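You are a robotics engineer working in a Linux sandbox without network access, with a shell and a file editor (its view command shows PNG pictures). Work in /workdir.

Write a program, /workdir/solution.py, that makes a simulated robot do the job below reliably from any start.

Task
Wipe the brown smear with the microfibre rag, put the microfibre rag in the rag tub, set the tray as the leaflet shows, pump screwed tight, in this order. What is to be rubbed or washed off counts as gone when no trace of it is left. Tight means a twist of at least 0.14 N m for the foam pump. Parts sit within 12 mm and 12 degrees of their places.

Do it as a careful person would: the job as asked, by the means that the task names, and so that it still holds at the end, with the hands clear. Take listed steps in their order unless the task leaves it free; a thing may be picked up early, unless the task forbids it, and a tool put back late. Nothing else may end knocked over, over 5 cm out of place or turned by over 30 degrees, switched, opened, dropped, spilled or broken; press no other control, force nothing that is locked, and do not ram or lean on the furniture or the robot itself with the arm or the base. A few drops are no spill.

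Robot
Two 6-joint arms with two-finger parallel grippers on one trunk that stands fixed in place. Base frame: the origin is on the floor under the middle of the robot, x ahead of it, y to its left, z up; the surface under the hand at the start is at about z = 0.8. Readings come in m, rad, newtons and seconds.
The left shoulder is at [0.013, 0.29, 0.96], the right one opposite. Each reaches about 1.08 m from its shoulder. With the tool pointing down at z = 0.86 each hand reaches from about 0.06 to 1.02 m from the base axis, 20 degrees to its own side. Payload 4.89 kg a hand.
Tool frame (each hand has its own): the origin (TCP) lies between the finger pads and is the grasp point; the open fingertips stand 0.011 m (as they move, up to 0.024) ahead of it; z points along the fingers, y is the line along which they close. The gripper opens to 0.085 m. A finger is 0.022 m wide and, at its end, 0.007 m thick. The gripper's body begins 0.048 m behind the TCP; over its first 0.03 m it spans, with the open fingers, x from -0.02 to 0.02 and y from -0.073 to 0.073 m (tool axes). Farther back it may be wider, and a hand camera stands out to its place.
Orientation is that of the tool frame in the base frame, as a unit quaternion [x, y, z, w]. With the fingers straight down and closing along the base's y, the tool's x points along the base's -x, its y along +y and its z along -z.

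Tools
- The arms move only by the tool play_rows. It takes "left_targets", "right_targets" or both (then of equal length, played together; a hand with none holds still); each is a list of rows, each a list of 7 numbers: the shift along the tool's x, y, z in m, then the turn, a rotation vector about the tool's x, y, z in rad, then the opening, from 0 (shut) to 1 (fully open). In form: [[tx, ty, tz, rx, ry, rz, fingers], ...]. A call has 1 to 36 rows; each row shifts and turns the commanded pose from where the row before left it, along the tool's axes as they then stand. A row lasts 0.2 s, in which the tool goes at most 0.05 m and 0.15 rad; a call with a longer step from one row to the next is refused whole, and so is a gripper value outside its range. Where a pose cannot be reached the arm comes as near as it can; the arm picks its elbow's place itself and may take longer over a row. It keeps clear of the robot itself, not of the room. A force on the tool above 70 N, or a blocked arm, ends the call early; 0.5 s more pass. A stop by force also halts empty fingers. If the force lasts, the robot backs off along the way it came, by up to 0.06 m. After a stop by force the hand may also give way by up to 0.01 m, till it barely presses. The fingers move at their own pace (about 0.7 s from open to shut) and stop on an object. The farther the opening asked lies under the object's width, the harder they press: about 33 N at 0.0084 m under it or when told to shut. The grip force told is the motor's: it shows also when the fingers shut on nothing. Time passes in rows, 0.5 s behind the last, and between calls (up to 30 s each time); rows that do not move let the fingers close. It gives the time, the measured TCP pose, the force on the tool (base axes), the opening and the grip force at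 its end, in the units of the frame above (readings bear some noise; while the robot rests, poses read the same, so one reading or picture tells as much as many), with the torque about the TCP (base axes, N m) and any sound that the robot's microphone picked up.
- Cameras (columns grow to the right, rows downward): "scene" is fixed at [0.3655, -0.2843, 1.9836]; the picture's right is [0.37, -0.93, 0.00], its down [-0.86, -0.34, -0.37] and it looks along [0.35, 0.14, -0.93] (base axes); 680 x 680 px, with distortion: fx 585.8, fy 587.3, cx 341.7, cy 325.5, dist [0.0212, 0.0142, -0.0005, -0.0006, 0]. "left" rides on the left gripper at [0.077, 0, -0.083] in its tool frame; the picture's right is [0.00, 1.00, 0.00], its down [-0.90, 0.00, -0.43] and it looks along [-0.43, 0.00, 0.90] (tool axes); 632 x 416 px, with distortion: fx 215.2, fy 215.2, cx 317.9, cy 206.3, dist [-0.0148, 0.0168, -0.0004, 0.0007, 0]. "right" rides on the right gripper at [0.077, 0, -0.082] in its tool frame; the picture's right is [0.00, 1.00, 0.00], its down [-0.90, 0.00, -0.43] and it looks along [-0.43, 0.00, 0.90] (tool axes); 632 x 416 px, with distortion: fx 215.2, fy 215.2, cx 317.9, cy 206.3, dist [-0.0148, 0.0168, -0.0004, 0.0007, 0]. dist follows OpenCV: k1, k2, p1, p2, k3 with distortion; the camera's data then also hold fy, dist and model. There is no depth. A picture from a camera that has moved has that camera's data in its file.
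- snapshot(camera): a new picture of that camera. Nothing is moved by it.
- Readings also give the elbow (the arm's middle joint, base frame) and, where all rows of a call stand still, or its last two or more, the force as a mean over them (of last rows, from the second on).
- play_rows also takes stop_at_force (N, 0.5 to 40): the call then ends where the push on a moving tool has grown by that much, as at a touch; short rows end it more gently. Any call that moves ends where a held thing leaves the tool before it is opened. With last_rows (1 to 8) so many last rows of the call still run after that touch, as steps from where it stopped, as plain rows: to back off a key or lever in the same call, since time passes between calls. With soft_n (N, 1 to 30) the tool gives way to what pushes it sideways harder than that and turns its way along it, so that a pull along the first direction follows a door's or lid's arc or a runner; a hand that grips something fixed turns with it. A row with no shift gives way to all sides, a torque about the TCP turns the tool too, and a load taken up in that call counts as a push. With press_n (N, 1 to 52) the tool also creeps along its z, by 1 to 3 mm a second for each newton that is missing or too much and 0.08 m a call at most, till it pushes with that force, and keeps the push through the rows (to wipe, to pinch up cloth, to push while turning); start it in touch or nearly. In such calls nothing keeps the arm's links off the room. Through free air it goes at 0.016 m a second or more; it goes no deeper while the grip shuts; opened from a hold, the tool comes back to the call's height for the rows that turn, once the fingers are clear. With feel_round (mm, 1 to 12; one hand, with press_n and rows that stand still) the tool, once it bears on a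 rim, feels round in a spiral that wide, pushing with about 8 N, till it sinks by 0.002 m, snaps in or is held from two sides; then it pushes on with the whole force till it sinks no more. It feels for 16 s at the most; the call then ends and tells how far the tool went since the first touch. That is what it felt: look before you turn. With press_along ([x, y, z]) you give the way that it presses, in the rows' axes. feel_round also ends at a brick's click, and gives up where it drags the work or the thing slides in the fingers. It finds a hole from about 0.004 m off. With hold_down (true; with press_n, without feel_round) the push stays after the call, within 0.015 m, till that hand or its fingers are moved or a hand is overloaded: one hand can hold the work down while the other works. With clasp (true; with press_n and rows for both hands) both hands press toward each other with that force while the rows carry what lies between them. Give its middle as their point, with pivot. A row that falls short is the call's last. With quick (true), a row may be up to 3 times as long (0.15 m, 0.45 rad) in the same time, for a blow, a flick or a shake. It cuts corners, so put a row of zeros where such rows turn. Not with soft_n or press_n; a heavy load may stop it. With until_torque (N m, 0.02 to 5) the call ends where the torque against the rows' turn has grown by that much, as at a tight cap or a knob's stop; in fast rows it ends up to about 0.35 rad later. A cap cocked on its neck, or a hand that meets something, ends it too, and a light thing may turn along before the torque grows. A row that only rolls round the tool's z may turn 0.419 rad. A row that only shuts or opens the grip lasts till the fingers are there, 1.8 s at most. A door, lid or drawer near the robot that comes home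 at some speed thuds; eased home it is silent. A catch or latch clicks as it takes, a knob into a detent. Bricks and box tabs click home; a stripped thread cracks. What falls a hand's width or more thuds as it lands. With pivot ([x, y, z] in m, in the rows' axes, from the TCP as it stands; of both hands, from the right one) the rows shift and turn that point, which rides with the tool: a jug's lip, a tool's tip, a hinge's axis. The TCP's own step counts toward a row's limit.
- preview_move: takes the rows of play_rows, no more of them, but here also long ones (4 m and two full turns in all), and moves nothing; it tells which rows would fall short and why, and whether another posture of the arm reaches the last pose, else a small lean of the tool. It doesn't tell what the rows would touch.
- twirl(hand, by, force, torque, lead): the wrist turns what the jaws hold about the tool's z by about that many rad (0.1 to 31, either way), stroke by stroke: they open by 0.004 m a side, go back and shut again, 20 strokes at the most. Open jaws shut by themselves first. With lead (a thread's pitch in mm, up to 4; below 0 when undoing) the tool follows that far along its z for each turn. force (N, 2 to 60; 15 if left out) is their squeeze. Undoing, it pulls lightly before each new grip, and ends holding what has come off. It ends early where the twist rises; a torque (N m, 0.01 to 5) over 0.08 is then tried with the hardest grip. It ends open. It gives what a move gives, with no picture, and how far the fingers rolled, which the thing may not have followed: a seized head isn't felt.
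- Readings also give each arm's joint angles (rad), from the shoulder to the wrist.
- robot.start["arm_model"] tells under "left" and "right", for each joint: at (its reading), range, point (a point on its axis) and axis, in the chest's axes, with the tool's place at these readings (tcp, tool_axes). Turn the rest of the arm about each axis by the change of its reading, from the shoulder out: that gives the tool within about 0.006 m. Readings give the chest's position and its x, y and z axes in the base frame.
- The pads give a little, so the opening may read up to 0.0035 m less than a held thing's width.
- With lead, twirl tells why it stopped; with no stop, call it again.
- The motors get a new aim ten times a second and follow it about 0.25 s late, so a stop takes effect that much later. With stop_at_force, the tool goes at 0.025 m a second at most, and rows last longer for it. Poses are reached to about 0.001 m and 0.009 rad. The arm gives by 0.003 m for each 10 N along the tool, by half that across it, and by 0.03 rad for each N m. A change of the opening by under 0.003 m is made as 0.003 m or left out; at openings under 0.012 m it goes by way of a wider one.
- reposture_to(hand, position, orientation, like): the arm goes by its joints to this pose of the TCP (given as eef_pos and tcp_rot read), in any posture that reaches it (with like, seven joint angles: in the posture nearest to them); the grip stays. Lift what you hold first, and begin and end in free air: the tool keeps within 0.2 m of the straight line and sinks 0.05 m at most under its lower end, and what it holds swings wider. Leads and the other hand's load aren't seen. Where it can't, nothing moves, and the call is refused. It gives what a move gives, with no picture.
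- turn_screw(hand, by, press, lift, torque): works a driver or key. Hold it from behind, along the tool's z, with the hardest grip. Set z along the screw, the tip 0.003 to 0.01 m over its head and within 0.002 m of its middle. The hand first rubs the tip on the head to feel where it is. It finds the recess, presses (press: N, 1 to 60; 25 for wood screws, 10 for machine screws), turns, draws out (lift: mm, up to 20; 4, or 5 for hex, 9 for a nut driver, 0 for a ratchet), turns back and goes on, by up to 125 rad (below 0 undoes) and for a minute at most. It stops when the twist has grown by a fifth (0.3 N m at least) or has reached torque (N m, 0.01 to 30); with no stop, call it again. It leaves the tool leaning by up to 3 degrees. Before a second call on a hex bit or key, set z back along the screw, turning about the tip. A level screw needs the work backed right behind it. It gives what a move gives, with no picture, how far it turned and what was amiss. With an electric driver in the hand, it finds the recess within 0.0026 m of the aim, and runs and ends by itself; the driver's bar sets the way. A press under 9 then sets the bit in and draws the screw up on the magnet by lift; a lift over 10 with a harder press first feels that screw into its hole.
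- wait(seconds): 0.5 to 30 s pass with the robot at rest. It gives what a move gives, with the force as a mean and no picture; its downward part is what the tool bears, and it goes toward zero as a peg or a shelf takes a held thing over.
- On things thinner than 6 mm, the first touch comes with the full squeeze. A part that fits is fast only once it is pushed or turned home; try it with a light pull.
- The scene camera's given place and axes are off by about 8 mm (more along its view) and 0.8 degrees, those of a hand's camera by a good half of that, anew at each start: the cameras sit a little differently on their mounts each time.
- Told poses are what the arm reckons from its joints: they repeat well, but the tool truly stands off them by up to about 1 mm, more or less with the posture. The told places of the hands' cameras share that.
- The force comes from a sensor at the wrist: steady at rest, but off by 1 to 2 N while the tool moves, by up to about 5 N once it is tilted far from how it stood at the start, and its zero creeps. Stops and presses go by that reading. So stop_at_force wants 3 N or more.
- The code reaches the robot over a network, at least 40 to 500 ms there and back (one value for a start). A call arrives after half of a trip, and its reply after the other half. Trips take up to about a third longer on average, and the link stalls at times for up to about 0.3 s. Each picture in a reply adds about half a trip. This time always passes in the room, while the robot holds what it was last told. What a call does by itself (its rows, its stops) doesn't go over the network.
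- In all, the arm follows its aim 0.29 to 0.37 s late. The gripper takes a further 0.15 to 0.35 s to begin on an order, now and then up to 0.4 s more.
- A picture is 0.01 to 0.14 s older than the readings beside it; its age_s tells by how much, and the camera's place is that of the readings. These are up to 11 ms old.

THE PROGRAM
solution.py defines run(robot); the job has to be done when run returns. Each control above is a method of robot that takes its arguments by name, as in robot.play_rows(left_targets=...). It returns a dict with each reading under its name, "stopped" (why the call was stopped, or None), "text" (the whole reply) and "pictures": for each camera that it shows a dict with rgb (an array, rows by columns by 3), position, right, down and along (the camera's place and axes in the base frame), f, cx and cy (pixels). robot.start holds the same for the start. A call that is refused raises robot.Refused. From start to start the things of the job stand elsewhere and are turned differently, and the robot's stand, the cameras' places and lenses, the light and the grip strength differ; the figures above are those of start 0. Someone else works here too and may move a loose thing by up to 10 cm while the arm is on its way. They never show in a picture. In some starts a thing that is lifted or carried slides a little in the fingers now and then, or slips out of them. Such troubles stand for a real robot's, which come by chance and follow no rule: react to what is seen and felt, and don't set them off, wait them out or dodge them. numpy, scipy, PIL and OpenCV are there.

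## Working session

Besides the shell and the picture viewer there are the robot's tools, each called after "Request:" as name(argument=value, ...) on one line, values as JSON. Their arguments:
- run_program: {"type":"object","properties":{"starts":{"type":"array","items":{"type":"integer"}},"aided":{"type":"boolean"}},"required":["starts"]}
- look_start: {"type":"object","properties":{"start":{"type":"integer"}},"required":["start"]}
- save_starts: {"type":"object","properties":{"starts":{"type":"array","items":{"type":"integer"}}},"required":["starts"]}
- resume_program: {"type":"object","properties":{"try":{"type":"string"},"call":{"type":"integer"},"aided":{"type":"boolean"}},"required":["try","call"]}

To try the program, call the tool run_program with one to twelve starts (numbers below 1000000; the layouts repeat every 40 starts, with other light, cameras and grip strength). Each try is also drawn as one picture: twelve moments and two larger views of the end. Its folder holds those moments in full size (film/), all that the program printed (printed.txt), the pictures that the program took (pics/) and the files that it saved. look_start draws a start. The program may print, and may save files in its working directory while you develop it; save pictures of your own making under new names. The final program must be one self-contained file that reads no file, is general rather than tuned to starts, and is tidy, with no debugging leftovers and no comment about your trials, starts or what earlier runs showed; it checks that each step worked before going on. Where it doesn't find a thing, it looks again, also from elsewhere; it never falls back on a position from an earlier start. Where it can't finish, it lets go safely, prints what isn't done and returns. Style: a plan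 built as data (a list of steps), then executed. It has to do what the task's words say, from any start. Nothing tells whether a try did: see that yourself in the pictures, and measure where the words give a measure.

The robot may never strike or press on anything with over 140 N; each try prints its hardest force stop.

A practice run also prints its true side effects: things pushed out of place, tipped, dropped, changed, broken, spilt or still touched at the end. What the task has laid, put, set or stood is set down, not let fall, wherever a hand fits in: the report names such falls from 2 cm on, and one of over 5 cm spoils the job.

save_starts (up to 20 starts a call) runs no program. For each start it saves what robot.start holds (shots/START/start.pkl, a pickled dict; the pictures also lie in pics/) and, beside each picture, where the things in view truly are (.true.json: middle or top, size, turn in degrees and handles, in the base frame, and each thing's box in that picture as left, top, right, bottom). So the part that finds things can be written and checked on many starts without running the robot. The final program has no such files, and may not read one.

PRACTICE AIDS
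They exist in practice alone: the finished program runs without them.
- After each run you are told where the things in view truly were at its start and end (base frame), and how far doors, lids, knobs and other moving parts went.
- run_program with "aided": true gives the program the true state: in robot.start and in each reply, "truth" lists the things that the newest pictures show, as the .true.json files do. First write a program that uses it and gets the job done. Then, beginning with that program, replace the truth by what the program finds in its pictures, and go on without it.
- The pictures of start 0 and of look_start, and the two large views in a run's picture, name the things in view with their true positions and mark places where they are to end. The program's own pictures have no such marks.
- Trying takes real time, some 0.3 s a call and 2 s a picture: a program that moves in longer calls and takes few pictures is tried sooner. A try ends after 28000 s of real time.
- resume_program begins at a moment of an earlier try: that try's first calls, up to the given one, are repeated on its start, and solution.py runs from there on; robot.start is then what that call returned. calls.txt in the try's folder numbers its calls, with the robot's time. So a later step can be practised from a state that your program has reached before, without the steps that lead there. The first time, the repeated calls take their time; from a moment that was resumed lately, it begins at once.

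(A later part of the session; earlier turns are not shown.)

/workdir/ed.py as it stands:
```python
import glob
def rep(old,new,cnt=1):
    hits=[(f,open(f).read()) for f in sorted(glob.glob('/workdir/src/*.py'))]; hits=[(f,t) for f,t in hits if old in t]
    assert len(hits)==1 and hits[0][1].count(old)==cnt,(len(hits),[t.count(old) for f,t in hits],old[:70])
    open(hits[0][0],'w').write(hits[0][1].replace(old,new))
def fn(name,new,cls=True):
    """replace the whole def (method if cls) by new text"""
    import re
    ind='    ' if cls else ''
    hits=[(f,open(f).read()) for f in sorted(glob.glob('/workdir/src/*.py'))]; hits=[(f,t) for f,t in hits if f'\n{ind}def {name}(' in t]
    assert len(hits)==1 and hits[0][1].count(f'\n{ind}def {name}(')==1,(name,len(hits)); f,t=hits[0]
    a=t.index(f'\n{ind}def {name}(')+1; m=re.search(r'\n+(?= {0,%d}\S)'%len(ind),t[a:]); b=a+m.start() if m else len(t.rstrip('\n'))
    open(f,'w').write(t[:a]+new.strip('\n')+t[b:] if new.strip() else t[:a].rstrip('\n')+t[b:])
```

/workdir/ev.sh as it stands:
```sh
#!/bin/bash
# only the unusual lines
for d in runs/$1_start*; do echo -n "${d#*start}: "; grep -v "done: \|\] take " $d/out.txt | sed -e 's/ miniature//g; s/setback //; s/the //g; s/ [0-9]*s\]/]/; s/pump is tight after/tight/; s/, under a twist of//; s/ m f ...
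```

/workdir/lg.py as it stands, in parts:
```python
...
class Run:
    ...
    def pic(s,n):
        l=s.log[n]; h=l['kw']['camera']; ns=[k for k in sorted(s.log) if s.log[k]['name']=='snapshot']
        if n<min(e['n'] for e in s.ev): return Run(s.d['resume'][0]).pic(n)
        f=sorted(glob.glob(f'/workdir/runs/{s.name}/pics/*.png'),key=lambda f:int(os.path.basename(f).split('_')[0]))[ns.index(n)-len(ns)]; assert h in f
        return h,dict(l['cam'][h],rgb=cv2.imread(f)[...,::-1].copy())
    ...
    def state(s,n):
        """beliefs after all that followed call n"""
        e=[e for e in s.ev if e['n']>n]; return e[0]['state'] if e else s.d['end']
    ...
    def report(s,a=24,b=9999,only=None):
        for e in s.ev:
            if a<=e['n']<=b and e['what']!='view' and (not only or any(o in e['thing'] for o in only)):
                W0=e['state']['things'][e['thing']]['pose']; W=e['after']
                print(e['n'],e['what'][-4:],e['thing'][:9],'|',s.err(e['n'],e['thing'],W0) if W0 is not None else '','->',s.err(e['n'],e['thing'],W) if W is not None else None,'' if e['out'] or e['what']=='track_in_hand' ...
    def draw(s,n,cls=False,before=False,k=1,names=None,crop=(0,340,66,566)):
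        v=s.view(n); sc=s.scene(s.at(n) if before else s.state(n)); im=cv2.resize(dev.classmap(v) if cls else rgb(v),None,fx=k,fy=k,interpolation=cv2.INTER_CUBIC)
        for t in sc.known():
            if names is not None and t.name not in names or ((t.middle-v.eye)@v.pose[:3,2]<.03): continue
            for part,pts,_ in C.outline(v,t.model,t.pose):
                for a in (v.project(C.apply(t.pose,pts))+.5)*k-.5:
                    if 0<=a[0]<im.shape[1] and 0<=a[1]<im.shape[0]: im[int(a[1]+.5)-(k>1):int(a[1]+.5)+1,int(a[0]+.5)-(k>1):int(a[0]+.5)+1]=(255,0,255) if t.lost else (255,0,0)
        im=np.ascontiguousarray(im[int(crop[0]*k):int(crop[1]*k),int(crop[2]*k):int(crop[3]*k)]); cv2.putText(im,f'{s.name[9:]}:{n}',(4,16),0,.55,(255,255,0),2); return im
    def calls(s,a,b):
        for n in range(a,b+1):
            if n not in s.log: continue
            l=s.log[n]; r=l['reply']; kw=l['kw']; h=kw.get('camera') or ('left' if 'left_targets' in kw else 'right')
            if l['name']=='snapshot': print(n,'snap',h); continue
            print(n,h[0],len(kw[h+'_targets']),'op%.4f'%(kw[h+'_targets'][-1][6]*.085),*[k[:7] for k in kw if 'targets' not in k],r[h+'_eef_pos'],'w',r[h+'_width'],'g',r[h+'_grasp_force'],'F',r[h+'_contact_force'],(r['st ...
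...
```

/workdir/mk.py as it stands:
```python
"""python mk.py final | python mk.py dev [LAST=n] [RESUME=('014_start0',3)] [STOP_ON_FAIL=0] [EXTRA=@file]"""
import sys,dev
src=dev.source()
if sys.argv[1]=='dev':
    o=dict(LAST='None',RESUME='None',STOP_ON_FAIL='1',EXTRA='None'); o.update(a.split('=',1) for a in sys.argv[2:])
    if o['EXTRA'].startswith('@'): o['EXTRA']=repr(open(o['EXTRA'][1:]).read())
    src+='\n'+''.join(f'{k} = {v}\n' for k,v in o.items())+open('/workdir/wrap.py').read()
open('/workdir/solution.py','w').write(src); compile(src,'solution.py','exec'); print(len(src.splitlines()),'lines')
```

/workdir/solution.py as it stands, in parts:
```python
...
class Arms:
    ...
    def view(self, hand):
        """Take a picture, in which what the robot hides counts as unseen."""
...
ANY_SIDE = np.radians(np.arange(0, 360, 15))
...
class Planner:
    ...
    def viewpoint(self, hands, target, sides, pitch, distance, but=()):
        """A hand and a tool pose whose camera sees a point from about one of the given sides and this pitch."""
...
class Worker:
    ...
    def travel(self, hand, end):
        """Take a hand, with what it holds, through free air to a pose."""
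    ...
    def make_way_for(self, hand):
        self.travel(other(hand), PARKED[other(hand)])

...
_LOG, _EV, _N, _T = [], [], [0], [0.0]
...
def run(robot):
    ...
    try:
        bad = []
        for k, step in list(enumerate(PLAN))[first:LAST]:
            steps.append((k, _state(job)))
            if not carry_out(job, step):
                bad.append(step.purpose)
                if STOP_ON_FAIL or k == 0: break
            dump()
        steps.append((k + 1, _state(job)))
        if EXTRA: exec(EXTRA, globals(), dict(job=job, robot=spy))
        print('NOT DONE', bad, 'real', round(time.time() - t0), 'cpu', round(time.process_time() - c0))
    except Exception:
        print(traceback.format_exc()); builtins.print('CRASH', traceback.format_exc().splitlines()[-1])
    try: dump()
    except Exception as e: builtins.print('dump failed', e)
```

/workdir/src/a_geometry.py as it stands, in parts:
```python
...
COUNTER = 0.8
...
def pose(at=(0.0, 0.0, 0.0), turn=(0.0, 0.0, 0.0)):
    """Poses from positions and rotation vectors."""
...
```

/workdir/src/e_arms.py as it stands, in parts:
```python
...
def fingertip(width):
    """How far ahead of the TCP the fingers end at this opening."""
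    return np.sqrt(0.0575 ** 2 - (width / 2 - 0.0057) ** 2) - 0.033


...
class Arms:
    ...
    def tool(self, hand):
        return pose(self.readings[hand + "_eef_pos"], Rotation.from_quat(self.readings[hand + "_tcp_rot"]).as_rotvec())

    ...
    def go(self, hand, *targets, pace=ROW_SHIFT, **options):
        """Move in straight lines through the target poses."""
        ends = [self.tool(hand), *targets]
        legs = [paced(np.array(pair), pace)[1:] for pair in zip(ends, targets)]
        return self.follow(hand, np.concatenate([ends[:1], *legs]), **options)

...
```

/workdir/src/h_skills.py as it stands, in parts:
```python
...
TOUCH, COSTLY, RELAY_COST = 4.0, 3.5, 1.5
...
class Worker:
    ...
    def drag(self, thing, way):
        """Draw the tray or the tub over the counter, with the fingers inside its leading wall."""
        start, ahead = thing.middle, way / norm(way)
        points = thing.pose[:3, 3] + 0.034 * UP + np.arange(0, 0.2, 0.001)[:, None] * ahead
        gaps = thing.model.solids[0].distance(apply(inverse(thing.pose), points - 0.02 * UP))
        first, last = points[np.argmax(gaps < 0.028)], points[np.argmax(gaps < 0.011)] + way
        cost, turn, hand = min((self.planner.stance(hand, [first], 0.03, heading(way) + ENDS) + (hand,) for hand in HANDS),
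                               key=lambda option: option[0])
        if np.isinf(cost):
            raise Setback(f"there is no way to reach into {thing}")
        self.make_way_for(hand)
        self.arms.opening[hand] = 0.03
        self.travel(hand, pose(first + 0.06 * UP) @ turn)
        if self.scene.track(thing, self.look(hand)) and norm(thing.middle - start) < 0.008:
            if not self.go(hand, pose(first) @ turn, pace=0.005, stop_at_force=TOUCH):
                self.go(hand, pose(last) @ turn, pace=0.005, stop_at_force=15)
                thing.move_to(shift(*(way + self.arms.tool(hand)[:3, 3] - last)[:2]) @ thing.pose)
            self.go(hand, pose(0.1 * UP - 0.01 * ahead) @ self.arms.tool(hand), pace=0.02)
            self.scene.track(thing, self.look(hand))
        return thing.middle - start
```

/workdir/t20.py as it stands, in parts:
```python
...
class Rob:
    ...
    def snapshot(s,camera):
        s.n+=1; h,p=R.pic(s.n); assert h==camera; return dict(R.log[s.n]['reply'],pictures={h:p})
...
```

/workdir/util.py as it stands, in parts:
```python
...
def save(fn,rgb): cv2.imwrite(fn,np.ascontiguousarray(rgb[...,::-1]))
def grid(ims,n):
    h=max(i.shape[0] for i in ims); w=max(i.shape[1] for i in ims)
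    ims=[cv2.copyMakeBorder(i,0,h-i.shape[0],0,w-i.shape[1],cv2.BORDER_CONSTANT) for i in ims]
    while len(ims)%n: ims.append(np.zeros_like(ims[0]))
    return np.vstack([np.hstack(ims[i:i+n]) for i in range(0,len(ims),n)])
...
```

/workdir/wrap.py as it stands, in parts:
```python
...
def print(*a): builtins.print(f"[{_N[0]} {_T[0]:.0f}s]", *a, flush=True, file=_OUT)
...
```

Request:
run_program(starts=[1229,1401,1402,1403,1406,1410,1412,1417], aided=true)

```text
start 1229: the program ran to its end; ended at 811 s after 387 calls; force stops 0; side effects: none; picture: runs/038_start1229/film.png
truly, at the start (base frame, m): microfibre rag middle [0.712, -0.067, 0.807], its own corners [[0.607, -0.026, 0.805], [0.604, -0.038, 0.808], [0.801, -0.012, 0.807], [0.806, -0.01, 0.805]], 53% lying open; brown smear middle [0.628, 0.185, 0.8], turned -90.0 degrees; tub top [0.626, 0.303, 0.804], turned -83.0 degrees; guest tray middle [0.716, -0.068, 0.812], turned -92.0 degrees; foam wash bottle middle [0.814, -0.414, 0.862], turned 77.0 degrees; miniature block middle [0.474, -0.325, 0.812], turned -50.0 degrees; body lotion miniature middle [0.654, -0.495, 0.841], turned 95.0 degrees; mouth rinse miniature middle [1.005, -0.434, 0.841], turned -179.0 degrees; face gel miniature middle [0.591, -0.36, 0.841], turned -135.0 degrees; tooth glass middle [0.942, 0.176, 0.843], turned 122.0 degrees; glass cover middle [0.595, 0.152, 0.808], turned 171.0 degrees; tooth glass middle [0.842, 0.213, 0.843], turned -93.0 degrees; glass cover middle [0.692, 0.159, 0.808], turned 20.0 degrees; china dish middle [0.565, -0.575, 0.808], turned 95.0 degrees; guest soap middle [0.782, -0.586, 0.811], turned 46.0 degrees; foam pump middle [0.907, -0.519, 0.811], turned 167.0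 degrees
truly, at the end (base frame, m): microfibre rag middle [0.636, 0.292, 0.816], its own corners [[0.653, 0.241, 0.805], [0.674, 0.257, 0.808], [0.583, 0.255, 0.808], [0.589, 0.248, 0.805]], 31% lying open; tub top [0.626, 0.305, 0.804], turned -83.0 degrees; guest tray middle [0.716, -0.068, 0.812], turned -92.0 degrees; foam wash bottle middle [0.801, -0.072, 0.866], turned -93.0 degrees; miniature block middle [0.637, -0.066, 0.816], turned -92.0 degrees; body lotion miniature middle [0.637, -0.025, 0.85], turned -90.0 degrees; mouth rinse miniature middle [0.637, -0.067, 0.85], turned -89.0 degrees; face gel miniature middle [0.635, -0.107, 0.85], turned -91.0 degrees; tooth glass middle [0.737, 0.021, 0.847], turned 109.0 degrees; glass cover middle [0.737, 0.02, 0.884], turned 140.0 degrees; tooth glass middle [0.734, -0.157, 0.847], turned -93.0 degrees; glass cover middle [0.734, -0.158, 0.884], turned 14.0 degrees; china dish middle [0.714, -0.068, 0.812], turned 88.0 degrees; guest soap middle [0.713, -0.068, 0.819], turned 89.0 degrees; foam pump middle [0.793, -0.071, 0.904], turned -92.0 degrees; rag tub middle [0.626, 0.305, 0.822], turned -83.0 degrees

start 1401: the program ran to its end; ended at 888 s after 350 calls; force stops 0; side effects: none; picture: runs/038_start1401/film.png
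truly, at the start (base frame, m): microfibre rag middle [0.664, -0.097, 0.807], its own corners [[0.558, -0.059, 0.805], [0.555, -0.071, 0.808], [0.752, -0.039, 0.807], [0.756, -0.037, 0.805]], 53% lying open; brown smear middle [0.578, 0.185, 0.8], turned -90.0 degrees; tub top [0.729, 0.362, 0.804], turned -89.0 degrees; guest tray middle [0.668, -0.097, 0.812], turned -90.0 degrees; foam wash bottle middle [0.785, -0.438, 0.862], turned 43.0 degrees; miniature block middle [0.589, -0.347, 0.812], turned 84.0 degrees; body lotion miniature middle [0.593, -0.47, 0.841], turned -34.0 degrees; mouth rinse miniature middle [0.615, -0.558, 0.841], turned -105.0 degrees; face gel miniature middle [0.459, -0.364, 0.841], turned 70.0 degrees; tooth glass middle [0.738, 0.109, 0.843], turned -78.0 degrees; glass cover middle [0.586, 0.151, 0.808], turned -25.0 degrees; tooth glass middle [0.687, 0.196, 0.843], turned 169.0 degrees; glass cover middle [0.916, 0.2, 0.808], turned -31.0 degrees; china dish middle [0.638, -0.655, 0.808], turned -125.0 degrees; guest soap middle [0.789, -0.586, 0.811], turned -134.0 degrees; foam pump middle [0.918, -0.502, 0.811], turned 82.0 degrees
truly, at the end (base frame, m): microfibre rag middle [0.723, 0.367, 0.815], its own corners [[0.687, 0.393, 0.805], [0.676, 0.382, 0.805], [0.736, 0.43, 0.809], [0.732, 0.416, 0.805]], 29% lying open; tub top [0.73, 0.367, 0.804], turned -91.0 degrees; guest tray middle [0.668, -0.097, 0.812], turned -90.0 degrees; foam wash bottle middle [0.75, -0.098, 0.866], turned -92.0 degrees; miniature block middle [0.59, -0.098, 0.816], turned 89.0 degrees; body lotion miniature middle [0.59, -0.058, 0.85], turned -93.0 degrees; mouth rinse miniature middle [0.589, -0.097, 0.85], turned -91.0 degrees; face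 gel miniature middle [0.589, -0.138, 0.85], turned -90.0 degrees; tooth glass middle [0.687, -0.186, 0.847], turned -87.0 degrees; glass cover middle [0.687, -0.008, 0.884], turned -41.0 degrees; tooth glass middle [0.687, -0.007, 0.847], turned 132.0 degrees; glass cover middle [0.687, -0.186, 0.884], turned -61.0 degrees; china dish middle [0.669, -0.097, 0.812], turned -88.0 degrees; guest soap middle [0.671, -0.096, 0.819], turned -88.0 degrees; foam pump middle [0.742, -0.098, 0.904], turned -87.0 degrees

start 1402: the program ran to its end; ended at 733 s after 341 calls; force stops 0; side effects: none; picture: runs/038_start1402/film.png
truly, at the start (base frame, m): microfibre rag middle [0.609, -0.137, 0.807], its own corners [[0.506, -0.094, 0.805], [0.502, -0.106, 0.808], [0.7, -0.083, 0.807], [0.704, -0.082, 0.805]], 54% lying open; brown smear middle [0.628, 0.185, 0.8], turned -90.0 degrees; tub top [0.65, 0.436, 0.804], turned -58.0 degrees; guest tray middle [0.613, -0.137, 0.812], turned -93.0 degrees; foam wash bottle middle [0.828, -0.518, 0.862], turned -109.0 degrees; miniature block middle [0.529, -0.404, 0.812], turned 138.0 degrees; body lotion miniature middle [0.679, -0.619, 0.841], turned 40.0 degrees; mouth rinse miniature middle [0.897, -0.574, 0.841], turned -127.0 degrees; face gel miniature middle [0.446, -0.502, 0.841], turned -28.0 degrees; tooth glass middle [0.863, 0.17, 0.843], turned -21.0 degrees; glass cover middle [0.642, 0.154, 0.808], turned 104.0 degrees; tooth glass middle [0.847, 0.282, 0.843], turned -173.0 degrees; glass cover middle [0.7, 0.243, 0.808], turned -5.0 degrees; china dish middle [0.74, -0.493, 0.808], turned 93.0 degrees; guest soap middle [0.888, -0.422, 0.811], turned -54.0 degrees; foam pump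 middle [0.758, -0.493, 0.819], turned -25.0 degrees
truly, at the end (base frame, m): microfibre rag middle [0.646, 0.446, 0.815], its own corners [[0.621, 0.458, 0.805], [0.599, 0.445, 0.807], [0.632, 0.503, 0.807], [0.638, 0.507, 0.806]], 35% lying open; tub top [0.65, 0.436, 0.804], turned -58.0 degrees; guest tray middle [0.613, -0.137, 0.812], turned -93.0 degrees; foam wash bottle middle [0.697, -0.141, 0.866], turned -91.0 degrees; miniature block middle [0.534, -0.133, 0.816], turned 88.0 degrees; body lotion miniature middle [0.536, -0.094, 0.85], turned -93.0 degrees; mouth rinse miniature middle [0.535, -0.133, 0.85], turned -94.0 degrees; face gel miniature middle [0.533, -0.173, 0.85], turned -90.0 degrees; tooth glass middle [0.635, -0.05, 0.847], turned -37.0 degrees; glass cover middle [0.626, -0.228, 0.884], turned 73.0 degrees; tooth glass middle [0.627, -0.227, 0.847], turned 144.0 degrees; glass cover middle [0.635, -0.05, 0.884], turned -30.0 degrees; china dish middle [0.611, -0.137, 0.812], turned 87.0 degrees; guest soap middle [0.611, -0.138, 0.819], turned -94.0 degrees; foam pump middle [0.69, -0.141, 0.904], turned -90.0 degrees

start 1403: the program ran to its end; ended at 839 s after 373 calls; force stops 0; side effects: none; picture: runs/038_start1403/film.png
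truly, at the start (base frame, m): microfibre rag middle [0.631, 0.087, 0.807], its own corners [[0.536, 0.146, 0.805], [0.53, 0.135, 0.808], [0.729, 0.125, 0.807], [0.733, 0.126, 0.805]], 53% lying open; brown smear middle [0.678, 0.285, 0.8], turned -90.0 degrees; tub top [0.724, 0.477, 0.804], turned -89.0 degrees; guest tray middle [0.635, 0.086, 0.812], turned -102.0 degrees; foam wash bottle middle [0.7, -0.457, 0.862], turned -80.0 degrees; miniature block middle [0.614, -0.232, 0.812], turned 7.0 degrees; body lotion miniature middle [0.774, -0.169, 0.841], turned 100.0 degrees; mouth rinse miniature middle [0.684, -0.368, 0.841], turned -101.0 degrees; face gel miniature middle [0.967, -0.333, 0.841], turned -12.0 degrees; tooth glass middle [1.037, 0.301, 0.843], turned 113.0 degrees; glass cover middle [0.813, 0.324, 0.808], turned 8.0 degrees; tooth glass middle [0.909, 0.321, 0.843], turned -77.0 degrees; glass cover middle [0.878, 0.129, 0.808], turned -83.0 degrees; china dish middle [0.468, -0.346, 0.808], turned 116.0 degrees; guest soap middle [0.9, -0.443, 0.811], turned -115.0 degrees; foam pump middle [0.799, -0.322, 0.817], turned 176.0 degrees
truly, at the end (base frame, m): microfibre rag middle [0.723, 0.476, 0.818], its own corners [[0.729, 0.432, 0.805], [0.75, 0.436, 0.812], [0.684, 0.426, 0.809], [0.685, 0.42, 0.805]], 27% lying open; tub top [0.723, 0.482, 0.804], turned -90.0 degrees; guest tray middle [0.633, 0.084, 0.812], turned -100.0 degrees; foam wash bottle middle [0.718, 0.07, 0.866], turned -100.0 degrees; miniature block middle [0.557, 0.098, 0.816], turned 80.0 degrees; body lotion miniature middle [0.564, 0.137, 0.85], turned -100.0 degrees; mouth rinse miniature middle [0.556, 0.098, 0.85], turned -102.0 degrees; face gel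 miniature middle [0.55, 0.059, 0.85], turned -98.0 degrees; tooth glass middle [0.634, -0.007, 0.847], turned 87.0 degrees; glass cover middle [0.634, -0.008, 0.884], turned 2.0 degrees; tooth glass middle [0.667, 0.169, 0.847], turned -102.0 degrees; glass cover middle [0.667, 0.168, 0.884], turned -88.0 degrees; china dish middle [0.636, 0.083, 0.812], turned 80.0 degrees; guest soap middle [0.637, 0.083, 0.819], turned -99.0 degrees; foam pump middle [0.71, 0.072, 0.904], turned -101.0 degrees

start 1406: the program ran to its end; ended at 984 s after 433 calls; force stops 0; side effects: none; picture: runs/038_start1406/film.png
truly, at the start (base frame, m): microfibre rag middle [0.806, -0.016, 0.807], its own corners [[0.696, 0.009, 0.805], [0.695, -0.003, 0.808], [0.886, 0.052, 0.807], [0.89, 0.055, 0.805]], 54% lying open; brown smear middle [0.728, 0.285, 0.8], turned -90.0 degrees; tub top [0.826, 0.439, 0.804], turned -95.0 degrees; guest tray middle [0.81, -0.016, 0.812], turned -83.0 degrees; foam wash bottle middle [0.556, -0.281, 0.862], turned -28.0 degrees; miniature block middle [0.712, -0.501, 0.812], turned -170.0 degrees; body lotion miniature middle [1.084, -0.3, 0.841], turned -23.0 degrees; mouth rinse miniature middle [0.69, -0.236, 0.841], turned -77.0 degrees; face gel miniature middle [0.825, -0.239, 0.841], turned -70.0 degrees; tooth glass middle [0.934, 0.262, 0.843], turned -96.0 degrees; glass cover middle [0.856, 0.214, 0.808], turned -97.0 degrees; tooth glass middle [1.016, 0.389, 0.843], turned 23.0 degrees; glass cover middle [0.754, 0.25, 0.808], turned 56.0 degrees; china dish middle [0.834, -0.524, 0.808], turned 100.0 degrees; guest soap middle [0.972, -0.396, 0.811], turned -163.0 degrees; foam pump middle [0.748,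 -0.34, 0.811], turned -43.0 degrees
truly, at the end (base frame, m): microfibre rag middle [0.824, 0.47, 0.814], its own corners [[0.809, 0.421, 0.805], [0.819, 0.42, 0.807], [0.761, 0.436, 0.819], [0.777, 0.441, 0.805]], 33% lying open; tub top [0.829, 0.482, 0.804], turned -96.0 degrees; guest tray middle [0.81, -0.016, 0.812], turned -83.0 degrees; foam wash bottle middle [0.894, -0.003, 0.866], turned -84.0 degrees; miniature block middle [0.732, -0.025, 0.816], turned -83.0 degrees; body lotion miniature middle [0.728, 0.016, 0.85], turned -80.0 degrees; mouth rinse miniature middle [0.733, -0.025, 0.85], turned -84.0 degrees; face gel miniature middle [0.738, -0.065, 0.85], turned -84.0 degrees; tooth glass middle [0.838, -0.102, 0.847], turned -123.0 degrees; glass cover middle [0.837, -0.103, 0.884], turned -133.0 degrees; tooth glass middle [0.817, 0.076, 0.847], turned -1.0 degrees; glass cover middle [0.816, 0.076, 0.884], turned 32.0 degrees; china dish middle [0.809, -0.016, 0.812], turned 97.0 degrees; guest soap middle [0.81, -0.015, 0.819], turned -84.0 degrees; foam pump middle [0.887, -0.004, 0.904], turned -83.0 degrees

start 1410: the program ran to its end; ended at 769 s after 337 calls; force stops 0; side effects: none; picture: runs/038_start1410/film.png
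truly, at the start (base frame, m): microfibre rag middle [0.72, -0.014, 0.807], its own corners [[0.616, 0.028, 0.805], [0.613, 0.016, 0.808], [0.81, 0.041, 0.807], [0.814, 0.042, 0.805]], 53% lying open; brown smear middle [0.628, 0.285, 0.8], turned -90.0 degrees; tub top [0.687, 0.418, 0.804], turned -86.0 degrees; guest tray middle [0.724, -0.014, 0.812], turned -92.0 degrees; foam wash bottle middle [0.683, -0.445, 0.862], turned 36.0 degrees; miniature block middle [0.545, -0.532, 0.812], turned 116.0 degrees; body lotion miniature middle [0.879, -0.381, 0.841], turned 121.0 degrees; mouth rinse miniature middle [0.38, -0.252, 0.841], turned -110.0 degrees; face gel miniature middle [0.677, -0.263, 0.841], turned 90.0 degrees; tooth glass middle [0.592, 0.215, 0.843], turned 64.0 degrees; glass cover middle [0.713, 0.242, 0.808], turned 78.0 degrees; tooth glass middle [0.93, 0.292, 0.843], turned -33.0 degrees; glass cover middle [0.8, 0.249, 0.808], turned 4.0 degrees; china dish middle [0.828, -0.486, 0.808], turned -101.0 degrees; guest soap middle [0.971, -0.352, 0.811], turned 162.0 degrees; foam pump middle [0.514, -0.278, 0.811], turned -32.0 degrees
truly, at the end (base frame, m): microfibre rag middle [0.69, 0.421, 0.817], its own corners [[0.705, 0.399, 0.805], [0.78, 0.382, 0.807], [0.63, 0.366, 0.807], [0.623, 0.365, 0.805]], 33% lying open; tub top [0.687, 0.428, 0.804], turned -88.0 degrees; guest tray middle [0.724, -0.014, 0.812], turned -92.0 degrees; foam wash bottle middle [0.809, -0.018, 0.866], turned -93.0 degrees; miniature block middle [0.646, -0.01, 0.816], turned 88.0 degrees; body lotion miniature middle [0.646, 0.029, 0.85], turned -92.0 degrees; mouth rinse miniature middle [0.646, -0.011, 0.85], turned -91.0 degrees; face gel miniature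 middle [0.644, -0.051, 0.85], turned -91.0 degrees; tooth glass middle [0.745, 0.075, 0.847], turned 50.0 degrees; glass cover middle [0.738, -0.106, 0.884], turned 68.0 degrees; tooth glass middle [0.738, -0.105, 0.847], turned -62.0 degrees; glass cover middle [0.745, 0.074, 0.884], turned -16.0 degrees; china dish middle [0.724, -0.014, 0.812], turned -92.0 degrees; guest soap middle [0.726, -0.015, 0.819], turned 87.0 degrees; foam pump middle [0.801, -0.017, 0.904], turned -94.0 degrees

start 1412: the program ran to its end; ended at 898 s after 363 calls; force stops 0; side effects: none; picture: runs/038_start1412/film.png
truly, at the start (base frame, m): microfibre rag middle [0.632, -0.044, 0.807], its own corners [[0.528, -0.004, 0.805], [0.524, -0.016, 0.808], [0.721, 0.012, 0.807], [0.726, 0.014, 0.805]], 53% lying open; brown smear middle [0.578, 0.235, 0.8], turned -90.0 degrees; tub top [0.61, 0.461, 0.804], turned -119.0 degrees; guest tray middle [0.636, -0.044, 0.812], turned -91.0 degrees; foam wash bottle middle [0.65, -0.387, 0.862], turned -172.0 degrees; miniature block middle [0.453, -0.319, 0.812], turned 78.0 degrees; body lotion miniature middle [0.957, -0.354, 0.841], turned -127.0 degrees; mouth rinse miniature middle [0.862, -0.436, 0.841], turned -89.0 degrees; face gel miniature middle [0.388, -0.451, 0.841], turned 54.0 degrees; tooth glass middle [0.701, 0.214, 0.843], turned -3.0 degrees; glass cover middle [0.583, 0.203, 0.808], turned -132.0 degrees; tooth glass middle [0.896, 0.255, 0.843], turned 163.0 degrees; glass cover middle [0.81, 0.307, 0.808], turned -69.0 degrees; china dish middle [0.648, -0.526, 0.808], turned -118.0 degrees; guest soap middle [0.614, -0.264, 0.811], turned -148.0 degrees; foam pump middle [0.792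, -0.253, 0.893], turned 27.0 degrees
truly, at the end (base frame, m): guest tray middle [0.636, -0.044, 0.812], turned -91.0 degrees; foam wash bottle middle [0.719, -0.045, 0.866], turned -91.0 degrees; miniature block middle [0.557, -0.042, 0.816], turned 89.0 degrees; body lotion miniature middle [0.558, -0.002, 0.85], turned -92.0 degrees; mouth rinse miniature middle [0.556, -0.042, 0.85], turned -93.0 degrees; face gel miniature middle [0.557, -0.082, 0.85], turned -89.0 degrees; tooth glass middle [0.653, -0.134, 0.847], turned -33.0 degrees; glass cover middle [0.656, 0.043, 0.884], turned -157.0 degrees; tooth glass middle [0.657, 0.044, 0.847], turned 145.0 degrees; glass cover middle [0.652, -0.135, 0.884], turned -99.0 degrees; china dish middle [0.637, -0.044, 0.812], turned -91.0 degrees; guest soap middle [0.637, -0.043, 0.819], turned -90.0 degrees; foam pump middle [0.711, -0.045, 0.904], turned -91.0 degrees

start 1417: the program ran to its end; ended at 760 s after 325 calls; force stops 0; side effects: none; picture: runs/038_start1417/film.png
truly, at the start (base frame, m): microfibre rag middle [0.612, -0.152, 0.807], its own corners [[0.51, -0.106, 0.805], [0.506, -0.118, 0.808], [0.704, -0.101, 0.807], [0.709, -0.099, 0.805]], 53% lying open; brown smear middle [0.578, 0.135, 0.8], turned -90.0 degrees; tub top [0.74, 0.361, 0.804], turned -56.0 degrees; guest tray middle [0.616, -0.152, 0.812], turned -94.0 degrees; foam wash bottle middle [0.739, -0.483, 0.862], turned -147.0 degrees; miniature block middle [0.648, -0.574, 0.812], turned -169.0 degrees; body lotion miniature middle [0.828, -0.411, 0.841], turned 74.0 degrees; mouth rinse miniature middle [0.585, -0.42, 0.841], turned -165.0 degrees; face gel miniature middle [0.413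, -0.486, 0.841], turned 73.0 degrees; tooth glass middle [0.823, 0.192, 0.843], turned -89.0 degrees; glass cover middle [0.615, 0.123, 0.808], turned -83.0 degrees; tooth glass middle [0.876, 0.1, 0.843], turned -92.0 degrees; glass cover middle [0.756, 0.098, 0.808], turned 57.0 degrees; china dish middle [0.489, -0.471, 0.808], turned -62.0 degrees; guest soap middle [0.849, -0.558, 0.811], turned -144.0 degrees; foam pump middle [0.694, -0.367, 0.83], turned 81.0 degrees
truly, at the end (base frame, m): microfibre rag middle [0.741, 0.369, 0.817], its own corners [[0.683, 0.38, 0.805], [0.675, 0.36, 0.805], [0.758, 0.446, 0.807], [0.757, 0.449, 0.805]], 34% lying open; tub top [0.74, 0.361, 0.804], turned -56.0 degrees; guest tray middle [0.617, -0.152, 0.812], turned -94.0 degrees; foam wash bottle middle [0.7, -0.16, 0.866], turned -96.0 degrees; miniature block middle [0.538, -0.145, 0.816], turned -95.0 degrees; body lotion miniature middle [0.542, -0.105, 0.85], turned -95.0 degrees; mouth rinse miniature middle [0.538, -0.144, 0.85], turned -97.0 degrees; face gel miniature middle [0.535, -0.185, 0.85], turned -94.0 degrees; tooth glass middle [0.628, -0.242, 0.847], turned -109.0 degrees; glass cover middle [0.64, -0.064, 0.884], turned -76.0 degrees; tooth glass middle [0.641, -0.064, 0.847], turned -114.0 degrees; glass cover middle [0.628, -0.241, 0.884], turned 37.0 degrees; china dish middle [0.616, -0.152, 0.812], turned 86.0 degrees; guest soap middle [0.617, -0.153, 0.819], turned -93.0 degrees; foam pump middle [0.692, -0.159, 0.904], turned -96.0 degrees; pump stand middle [0.711, -0.376, 0.851], turned -104.0 degrees
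```

```bash
cd /workdir; W=900 ./ev.sh 038; export OMP_NUM_THREADS=1; python - <<'E'
from lg import *
R=Run('038_start1229'); print([(k,s['n']) for k,s in R.d['steps']][-3:])
R=Run('038_start1406'); st=dict(R.d['steps']); print([(k,st[k]['n'],st[k]['job']['dragged']['tub'].round(3)) for k in range(1,7)])
last=None
for n in sorted(R.log):
    t=[t['top'] for t in R.log[n]['reply'].get('truth') or [] if t['name']=='tub']
    if t and t!=last: print(n,t,end=' '); last=t
E
```

```text
1229: [31] (clear smear): right cover was not gripped: fingers stand 0.0540 m apart;[32] right cover is 0.086;[198] tight 9.5 rad 0.49 N m;[239] STOPPED stopped in row 8 (left hand): held thing left tool; commanded pose is now measured one;[239] (put right glass in its place): right glass has slipped out of fingers;[259] right glass is 0.014;[387] real 1628 cpu 100;

1401: [26] left glass is 0.061;[187] tight 9.4 rad 0.27 N m;[350] real 1630 cpu 91;

1402: [178] tight 9.4 rad 0.34 N m;[341] real 1519 cpu 105;

1403: [199] tight 9.5 rad 0.33 N m;[209] STOPPED stopped in row 3 (right hand): held thing left tool; commanded pose is now measured one;[209] (put dish in its place): dish has slipped out of fingers;[373] real 1629 cpu 106;

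1406: [52] (clear smear): left cover was not gripped: stopped in row 13 (left hand): force on tool changed by as much as was asked; commanded pose now lies on row's line, as far along as tool got;[54] left cover is 0.060;[120] (leave tub in its place): tub is not back in its place;[135] (leave tub in its place): tub is not back in its place;[150] (leave tub in its place): tub is not back in its place;[165] (leave tub in its place): tub is not back in its place;[249] tight 9.5 rad 0.59 N m;[433] NOT DONE ['leave tub in its place'] real 1872 cpu 116;

1410: [176] tight 9.4 rad 0.28 N m;[337] real 1565 cpu 90;

1412: [119] pump has caught 0.017;[121] pump has caught 0.018;[123] pump has caught 0.019;[125] pump has caught 0.018;[127] pump has caught 0.018;[129] pump has caught 0.018;[131] pump has caught 0.018;[133] pump has caught 0.017;[135] pump has caught 0.018;[191] tight 9.5 rad 0.30 N m;[363] real 1713 cpu 108;

1417: [104] pump has caught 0.013;[106] pump has caught 0.013;[108] pump has caught 0.014;[110] pump has caught 0.013;[162] tight 9.5 rad 0.43 N m;[325] real 1480 cpu 95;

[(20, 382), (21, 386), (22, 387)]
[(1, 31, array([0., 0., 0.])), (2, 78, array([0.003, 0.039, 0.   ])), (3, 96, array([0.003, 0.039, 0.   ])), (4, 105, array([0.003, 0.039, 0.   ])), (5, 165, array([ 0.004,  0.036, -0.   ])), (6, 165, array([ 0.004,  0.036, -0.   ]))]
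0 [[0.826, 0.439, 0.804]] 74 [[0.829, 0.479, 0.804]] 89 [[0.829, 0.481, 0.804]] 90 [[0.829, 0.482, 0.804]] 
```

```bash
cd /workdir && export OMP_NUM_THREADS=1; python - <<'E'
from lg import *
R=Run('038_start1406'); R.calls(70,76); R.calls(105,112)
print(R.state(107)['things']['tub']['pose'][:3,3])
save('v/a.png',grid([R.draw(n,names=['tub'],crop=(0,416,0,632)) for n in R.log if R.log[n]['name']=='snapshot' and 104<=n<=112][:2],2))
R=Run('038_start1412'); R.calls(110,121); R.calls(135,146); R.report(100,146,only=['pump','bottle'])
E
```

```text
70 snap left
71 l 13 op0.0300 [0.8307, 0.4792, 0.8938] w 0.0301 g 0.1 F [0.0, 0.3, 0.5] 
72 snap left
73 l 12 op0.0300 stop_at [0.83, 0.4796, 0.834] w 0.0301 g 0.0 F [0.1, 0.3, 0.5] 
74 l 12 op0.0300 stop_at [0.8352, 0.537, 0.8341] w 0.0301 g 0.2 F [0.1, 0.0, 0.2] 
75 l 6 op0.0300 [0.8346, 0.5268, 0.9337] w 0.0301 g 0.0 F [-0.2, 0.0, -0.1] 
76 snap left
105 snap left
106 l 13 op0.0300 [0.8265, 0.4441, 0.8941] w 0.0304 g 0.1 F [0.1, 0.4, 0.3] 
107 snap left
108 l 13 op0.0300 stop_at [0.8275, 0.4441, 0.838] w 0.0304 g 0.3 F [0.0, 0.2, 2.9] stopped in row 13 (left hand): the force on the tool changed by as muc
109 l 6 op0.0300 [0.8272, 0.4542, 0.937] w 0.0304 g 0.1 F [0.3, 0.2, 0.3] 
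110 snap left
111 l 1 op0.0300 [0.8259, 0.4423, 0.8942] w 0.0304 g 0.1 F [-0.1, -0.2, 0.5] 
112 snap left
[0.8308 0.484  0.8   ]
110 r 3 op0.0246 [0.7834, -0.238, 0.9635] w 0.0389 g 22.5 F [-1.6, -0.6, 1.3] 
111 snap right
112 r 13 op0.0246 [0.7458, -0.1231, 0.9626] w 0.0389 g 22.2 F [-0.7, -0.8, 1.6] 
113 r 20 op0.0246 [0.7269, -0.0501, 1.0694] w 0.0389 g 22.8 F [0.6, 1.4, 0.1] 
114 snap right
115 l 12 op0.0500 [0.7446, 0.0697, 1.0631] w 0.0499 g 0.1 F [-1.0, -0.1, -0.5] 
116 snap left
117 l 12 op0.0500 [0.3308, 0.2504, 1.1195] w 0.0499 g 0.0 F [-0.8, 0.6, 1.2] 
118 r 3 op0.0246 [0.7266, -0.0487, 1.0536] w 0.0389 g 23.1 F [0.6, 1.0, 0.1] 
119 r 30 op0.0246 stop_at [0.7259, -0.0491, 0.9584] w 0.0379 g 23.1 F [0.4, 0.7, 1.6] stopped in row 25 (right hand): the force on the tool changed by as mu
120 r 3 op0.0246 [0.7281, -0.0484, 0.9631] w 0.0364 g 22.6 F [0.8, 0.8, 0.2] 
121 r 18 op0.0246 stop_at [0.7288, -0.0488, 0.9593] w 0.0364 g 22.6 F [0.7, 0.6, 1.0] stopped in row 5 (right hand): the force on the tool changed by as muc
135 r 19 op0.0246 stop_at [0.7251, -0.0469, 0.9595] w 0.036 g 22.9 F [1.0, 0.7, 0.9] stopped in row 5 (right hand): the force on the tool changed by as muc
136 r 8 op0.0246 [0.7264, -0.0492, 1.0706] w 0.036 g 23.2 F [0.2, 1.6, -0.5] 
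137 r 2 op0.0246 [0.725, -0.0504, 1.0703] w 0.036 g 22.4 F [0.9, 1.3, -0.4] 
138 snap right
139 l 10 op0.0500 [0.6106, -0.0388, 1.1721] w 0.0499 g 0.0 F [0.9, -0.8, 1.2] 
140 snap left
141 l 10 op0.0500 [0.3296, 0.2491, 1.1195] w 0.0499 g 0.0 F [0.0, 0.5, 0.4] 
142 r 2 op0.0246 [0.7246, -0.0498, 1.069] w 0.036 g 22.5 F [1.3, 1.8, -0.8] 
143 snap right
144 l 10 op0.0500 [0.6453, -0.0221, 1.1293] w 0.0499 g 0.0 F [0.5, -1.8, 0.8] 
145 snap left
146 l 10 op0.0500 [0.3306, 0.2512, 1.1184] w 0.0499 g 0.0 F [-0.3, 0.1, 0.7] 
100 rack pump | -9.8,-5.8,-2.3 16d lean16/0 -> -9.8,-5.8,-2.3 16d lean16/0 LOST
102 rack pump | -9.8,-5.8,-2.3 16d lean16/0 -> -9.8,-5.8,-2.3 16d lean16/0 LOST
104 rack pump | -9.8,-5.8,-2.3 16d lean16/0 -> -9.8,-5.8,-2.3 16d lean16/0 LOST
104 cate pump | -9.8,-5.8,-2.3 16d lean16/0 -> -8.6,-4.1,0.7 15d lean14/0 
106 rack pump | -8.6,-4.1,0.7 15d lean14/0 -> -8.9,-4.8,0.7 15d lean14/0 
111 hand pump | -2.7,-5.4,0.6 15d lean14/0 -> -2.7,-5.4,0.6 15d lean14/0 
117 hand pump | -2.8,8.2,-1.6 4d -> -1.5,7.7,-2.7 8d 
117 rack bottle | -0.2,1.9,0.5 0d -> -0.2,1.9,0.5 0d 
117 rack bottle | -0.2,1.9,0.5 0d -> -0.0,1.2,0.5 0d 
141 hand pump | -5.2,9.0,0.4 2d -> 0.3,0.4,-0.3 15d lean15/0 
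141 rack bottle | 1.0,0.2,0.5 1d -> 1.0,0.2,0.5 1d 
141 rack bottle | 1.0,0.2,0.5 1d -> 0.2,0.0,0.5 1d 
146 hand pump | -0.1,0.5,-0.3 2d -> 0.0,0.2,0.3 2d 
146 rack bottle | 0.2,0.0,0.5 1d -> 0.2,0.0,0.5 1d 
146 rack bottle | 0.2,0.0,0.5 1d -> -0.9,0.5,0.5 1d 
```

View /workdir/v/a.png

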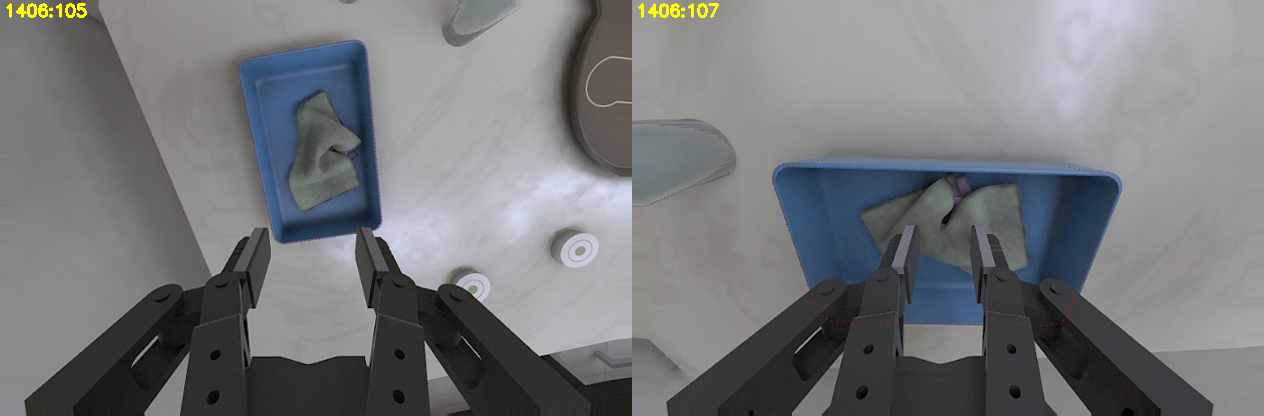

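```bash
cd /workdir && python - <<'E'
from ed import *
rep('''            if not self.go(hand, pose(first) @ turn, pace=0.005, stop_at_force=TOUCH):
                self.go(hand, pose(last) @ turn, pace=0.005, stop_at_force=15)
''','''            self.go(hand, pose(first) @ turn, pace=0.005, stop_at_force=TOUCH)
            last[2] = self.arms.tool(hand)[2, 3] + 0.001
            if last[2] - fingertip(0.03) < COUNTER + thing.model.height - 0.004:
                self.go(hand, pose(last) @ turn, pace=0.005, stop_at_force=15)
''')
E
grep -n "def fingertip" -A4 src/*.py; python mk.py dev STOP_ON_FAIL=0 "RESUME=('038_start1406',4)" LAST=6
```

```text
src/e_arms.py:30:def fingertip(width):
src/e_arms.py-31-    """How far ahead of the TCP the fingers end at this opening."""
src/e_arms.py-32-    return np.sqrt(0.0575 ** 2 - (width / 2 - 0.0057) ** 2) - 0.033
src/e_arms.py-33-
src/e_arms.py-34-
2322 lines
```

Request:
resume_program(try="038_start1406", call=105, aided=true)

```text
start 1406: the program ran to its end; ended at 289 s after 6 calls; force stops 0; side effects: none; picture: runs/039_start1406/film.png
truly, at the start (base frame, m): microfibre rag middle [0.806, -0.016, 0.807], its own corners [[0.696, 0.009, 0.805], [0.695, -0.003, 0.808], [0.886, 0.052, 0.807], [0.89, 0.055, 0.805]], 54% lying open; brown smear middle [0.728, 0.285, 0.8], turned -90.0 degrees; tub top [0.826, 0.439, 0.804], turned -95.0 degrees; guest tray middle [0.81, -0.016, 0.812], turned -83.0 degrees; foam wash bottle middle [0.556, -0.281, 0.862], turned -28.0 degrees; miniature block middle [0.712, -0.501, 0.812], turned -170.0 degrees; body lotion miniature middle [1.084, -0.3, 0.841], turned -23.0 degrees; mouth rinse miniature middle [0.69, -0.236, 0.841], turned -77.0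 degrees; face gel miniature middle [0.825, -0.239, 0.841], turned -70.0 degrees; tooth glass middle [0.934, 0.262, 0.843], turned -96.0 degrees; glass cover middle [0.856, 0.214, 0.808], turned -97.0 degrees; tooth glass middle [1.016, 0.389, 0.843], turned 23.0 degrees; glass cover middle [0.754, 0.25, 0.808], turned 56.0 degrees; china dish middle [0.834, -0.524, 0.808], turned 100.0 degrees; guest soap middle [0.972, -0.396, 0.811], turned -163.0 degrees; foam pump middle [0.748, -0.34, 0.811], turned -43.0 degrees
truly, at the end (base frame, m): microfibre rag middle [0.821, 0.418, 0.814], its own corners [[0.807, 0.38, 0.805], [0.817, 0.378, 0.811], [0.761, 0.384, 0.821], [0.769, 0.386, 0.805]], 31% lying open; tub top [0.827, 0.444, 0.804], turned -98.0 degrees; guest tray middle [0.81, -0.016, 0.812], turned -83.0 degrees; foam wash bottle middle [0.556, -0.281, 0.862], turned -28.0 degrees; miniature block middle [0.712, -0.501, 0.812], turned -170.0 degrees; body lotion miniature middle [1.084, -0.3, 0.841], turned -23.0 degrees; mouth rinse miniature middle [0.69, -0.236, 0.841], turned -77.0 degrees; face gel miniature middle [0.825, -0.239, 0.841], turned -70.0 degrees; tooth glass middle [0.934, 0.262, 0.843], turned -96.0 degrees; glass cover middle [0.581, 0.125, 0.808], turned -111.0 degrees; tooth glass middle [1.016, 0.389, 0.843], turned 23.0 degrees; glass cover middle [0.557, 0.293, 0.808], turned 56.0 degrees; china dish middle [0.834, -0.524, 0.808], turned 100.0 degrees; guest soap middle [0.972, -0.396, 0.811], turned -163.0 degrees; foam pump middle [0.748, -0.34, 0.811], turned -43.0 degrees; rag tub middle [0.827, 0.444, 0.822], turned -98.0 degrees
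```

```bash
cd /workdir && cat > x1.py <<'E'
def listed(r): return [(t['centre'],t['size']) for t in r['truth'] if 'smear' in t['name']]
c=np.array([.628,.185,.8])
for cam in ('left','right','scene'):
    r=robot._r.snapshot(camera=cam); print(cam,listed(r))
for dx,dy,d in ((0,0,.3),(.03,.07,.15),(-.03,.07,.15),(.03,0,.15),(-.03,0,.15),(.03,-.07,.15),(-.03,-.07,.15)):
    job.make_way_for('left')
    hand,tool=job.planner.viewpoint(['left'],c+[dx,dy,0],ANY_SIDE,.15,d+.03)
    job.travel(hand,tool); job.arms.view(hand); print(dx,dy,listed(_LOG[-1]['reply']))
E
python mk.py dev STOP_ON_FAIL=0 "RESUME=('036_start1229',4)" LAST=4 EXTRA=@x1.py; sed -i 's/steps.append((k + 1, _state(job)))/steps.append((99, _state(job)))/' solution.py
```

```text
2322 lines
```

Request:
resume_program(try="036_start1229", call=97, aided=true)

```text
start 1229: the program ran to its end; ended at 246 s after 17 calls; force stops 0; side effects: none; picture: runs/040_start1229/film.png
truly, at the start (base frame, m): microfibre rag middle [0.712, -0.067, 0.807], its own corners [[0.607, -0.026, 0.805], [0.604, -0.038, 0.808], [0.801, -0.012, 0.807], [0.806, -0.01, 0.805]], 53% lying open; brown smear middle [0.628, 0.185, 0.8], turned -90.0 degrees; tub top [0.626, 0.303, 0.804], turned -83.0 degrees; guest tray middle [0.716, -0.068, 0.812], turned -92.0 degrees; foam wash bottle middle [0.814, -0.414, 0.862], turned 77.0 degrees; miniature block middle [0.474, -0.325, 0.812], turned -50.0 degrees; body lotion miniature middle [0.654, -0.495, 0.841], turned 95.0 degrees; mouth rinse miniature middle [1.005, -0.434, 0.841], turned -179.0 degrees; face gel miniature middle [0.591, -0.36, 0.841], turned -135.0 degrees; tooth glass middle [0.942, 0.176, 0.843], turned 122.0 degrees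; glass cover middle [0.595, 0.152, 0.808], turned 171.0 degrees; tooth glass middle [0.842, 0.213, 0.843], turned -93.0 degrees; glass cover middle [0.692, 0.159, 0.808], turned 20.0 degrees; china dish middle [0.565, -0.575, 0.808], turned 95.0 degrees; guest soap middle [0.782, -0.586, 0.811], turned 46.0 degrees; foam pump middle [0.907, -0.519, 0.811], turned 167.0 degrees
truly, at the end (base frame, m): microfibre rag middle [0.618, 0.382, 0.819], its own corners [[0.599, 0.411, 0.805], [0.575, 0.411, 0.805], [0.677, 0.424, 0.805], [0.66, 0.425, 0.808]], 27% lying open; tub top [0.617, 0.384, 0.804], turned -83.0 degrees; guest tray middle [0.716, -0.068, 0.812], turned -92.0 degrees; foam wash bottle middle [0.814, -0.414, 0.862], turned 77.0 degrees; miniature block middle [0.474, -0.325, 0.812], turned -50.0 degrees; body lotion miniature middle [0.654, -0.495, 0.841], turned 95.0 degrees; mouth rinse miniature middle [1.005, -0.434, 0.841], turned -179.0 degrees; face gel miniature middle [0.591, -0.36, 0.841], turned -135.0 degrees; tooth glass middle [0.942, 0.176, 0.843], turned 122.0 degrees; glass cover middle [0.462, -0.067, 0.808], turned 146.0 degrees; tooth glass middle [0.842, 0.213, 0.843], turned -93.0 degrees; glass cover middle [0.463, 0.078, 0.808], turned 20.0 degrees; china dish middle [0.565, -0.575, 0.808], turned 95.0 degrees; guest soap middle [0.782, -0.586, 0.811], turned 46.0 degrees; foam pump middle [0.907, -0.519, 0.811], turned 167.0 degrees; rag tub middle [0.617, 0.384, 0.822], turned -83.0 degrees
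```

```bash
cd /workdir && cat runs/040_start1229/out.txt | cut -c1-200; ls runs/040_start1229/pics | tail -12
```

```text
[97 0s] left [([0.628, 0.185, 0.8], [0.17, 0.105, 0.001])]
[97 0s] right [([0.628, 0.185, 0.8], [0.17, 0.105, 0.001])]
[97 0s] scene []
[99 234s] 0 0 []
[101 237s] 0.03 0.07 []
[103 238s] -0.03 0.07 []
[105 240s] 0.03 0 []
[107 242s] -0.03 0 []
[109 244s] 0.03 -0.07 []
[111 246s] -0.03 -0.07 []
[111 246s] NOT DONE [] real 16 cpu 3
128_left.json
128_left.png
130_left.json
130_left.png
132_left.json
132_left.png
134_left.json
134_left.png
136_left.json
136_left.png
139_left.json
139_left.png
```

```bash
cd /workdir && python mk.py dev STOP_ON_FAIL=0 "RESUME=('036_start1229',16)" LAST=16 EXTRA=@x1.py; sed -i 's/steps.append((k + 1, _state(job)))/steps.append((99, _state(job)))/' solution.py
```

```text
2322 lines
```

Request:
resume_program(try="036_start1229", call=285, aided=true)

```text
start 1229: the program ran to its end; ended at 634 s after 18 calls; force stops 0; side effects: none; picture: runs/041_start1229/film.png
truly, at the start (base frame, m): microfibre rag middle [0.712, -0.067, 0.807], its own corners [[0.607, -0.026, 0.805], [0.604, -0.038, 0.808], [0.801, -0.012, 0.807], [0.806, -0.01, 0.805]], 53% lying open; brown smear middle [0.628, 0.185, 0.8], turned -90.0 degrees; tub top [0.626, 0.303, 0.804], turned -83.0 degrees; guest tray middle [0.716, -0.068, 0.812], turned -92.0 degrees; foam wash bottle middle [0.814, -0.414, 0.862], turned 77.0 degrees; miniature block middle [0.474, -0.325, 0.812], turned -50.0 degrees; body lotion miniature middle [0.654, -0.495, 0.841], turned 95.0 degrees; mouth rinse miniature middle [1.005, -0.434, 0.841], turned -179.0 degrees; face gel miniature middle [0.591, -0.36, 0.841], turned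 -135.0 degrees; tooth glass middle [0.942, 0.176, 0.843], turned 122.0 degrees; glass cover middle [0.595, 0.152, 0.808], turned 171.0 degrees; tooth glass middle [0.842, 0.213, 0.843], turned -93.0 degrees; glass cover middle [0.692, 0.159, 0.808], turned 20.0 degrees; china dish middle [0.565, -0.575, 0.808], turned 95.0 degrees; guest soap middle [0.782, -0.586, 0.811], turned 46.0 degrees; foam pump middle [0.907, -0.519, 0.811], turned 167.0 degrees
truly, at the end (base frame, m): microfibre rag middle [0.627, 0.307, 0.819], its own corners [[0.608, 0.336, 0.805], [0.584, 0.335, 0.805], [0.685, 0.35, 0.805], [0.668, 0.351, 0.808]], 27% lying open; tub top [0.625, 0.309, 0.804], turned -83.0 degrees; guest tray middle [0.716, -0.067, 0.812], turned -92.0 degrees; foam wash bottle middle [0.801, -0.068, 0.866], turned -93.0 degrees; miniature block middle [0.474, -0.325, 0.812], turned -50.0 degrees; body lotion miniature middle [0.654, -0.495, 0.841], turned 95.0 degrees; mouth rinse miniature middle [1.005, -0.434, 0.841], turned -179.0 degrees; face gel miniature middle [0.591, -0.36, 0.841], turned -135.0 degrees; tooth glass middle [0.738, 0.022, 0.847], turned 54.0 degrees; glass cover middle [0.738, 0.021, 0.884], turned 144.0 degrees; tooth glass middle [0.731, -0.157, 0.847], turned -109.0 degrees; glass cover middle [0.731, -0.157, 0.884], turned -12.0 degrees; china dish middle [0.717, -0.067, 0.812], turned 88.0 degrees; guest soap middle [0.718, -0.068, 0.819], turned 87.0 degrees; foam pump middle [0.793, -0.068, 0.904], turned -91.0 degrees; rag tub middle [0.625, 0.309, 0.822], turned -83.0 degrees
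```

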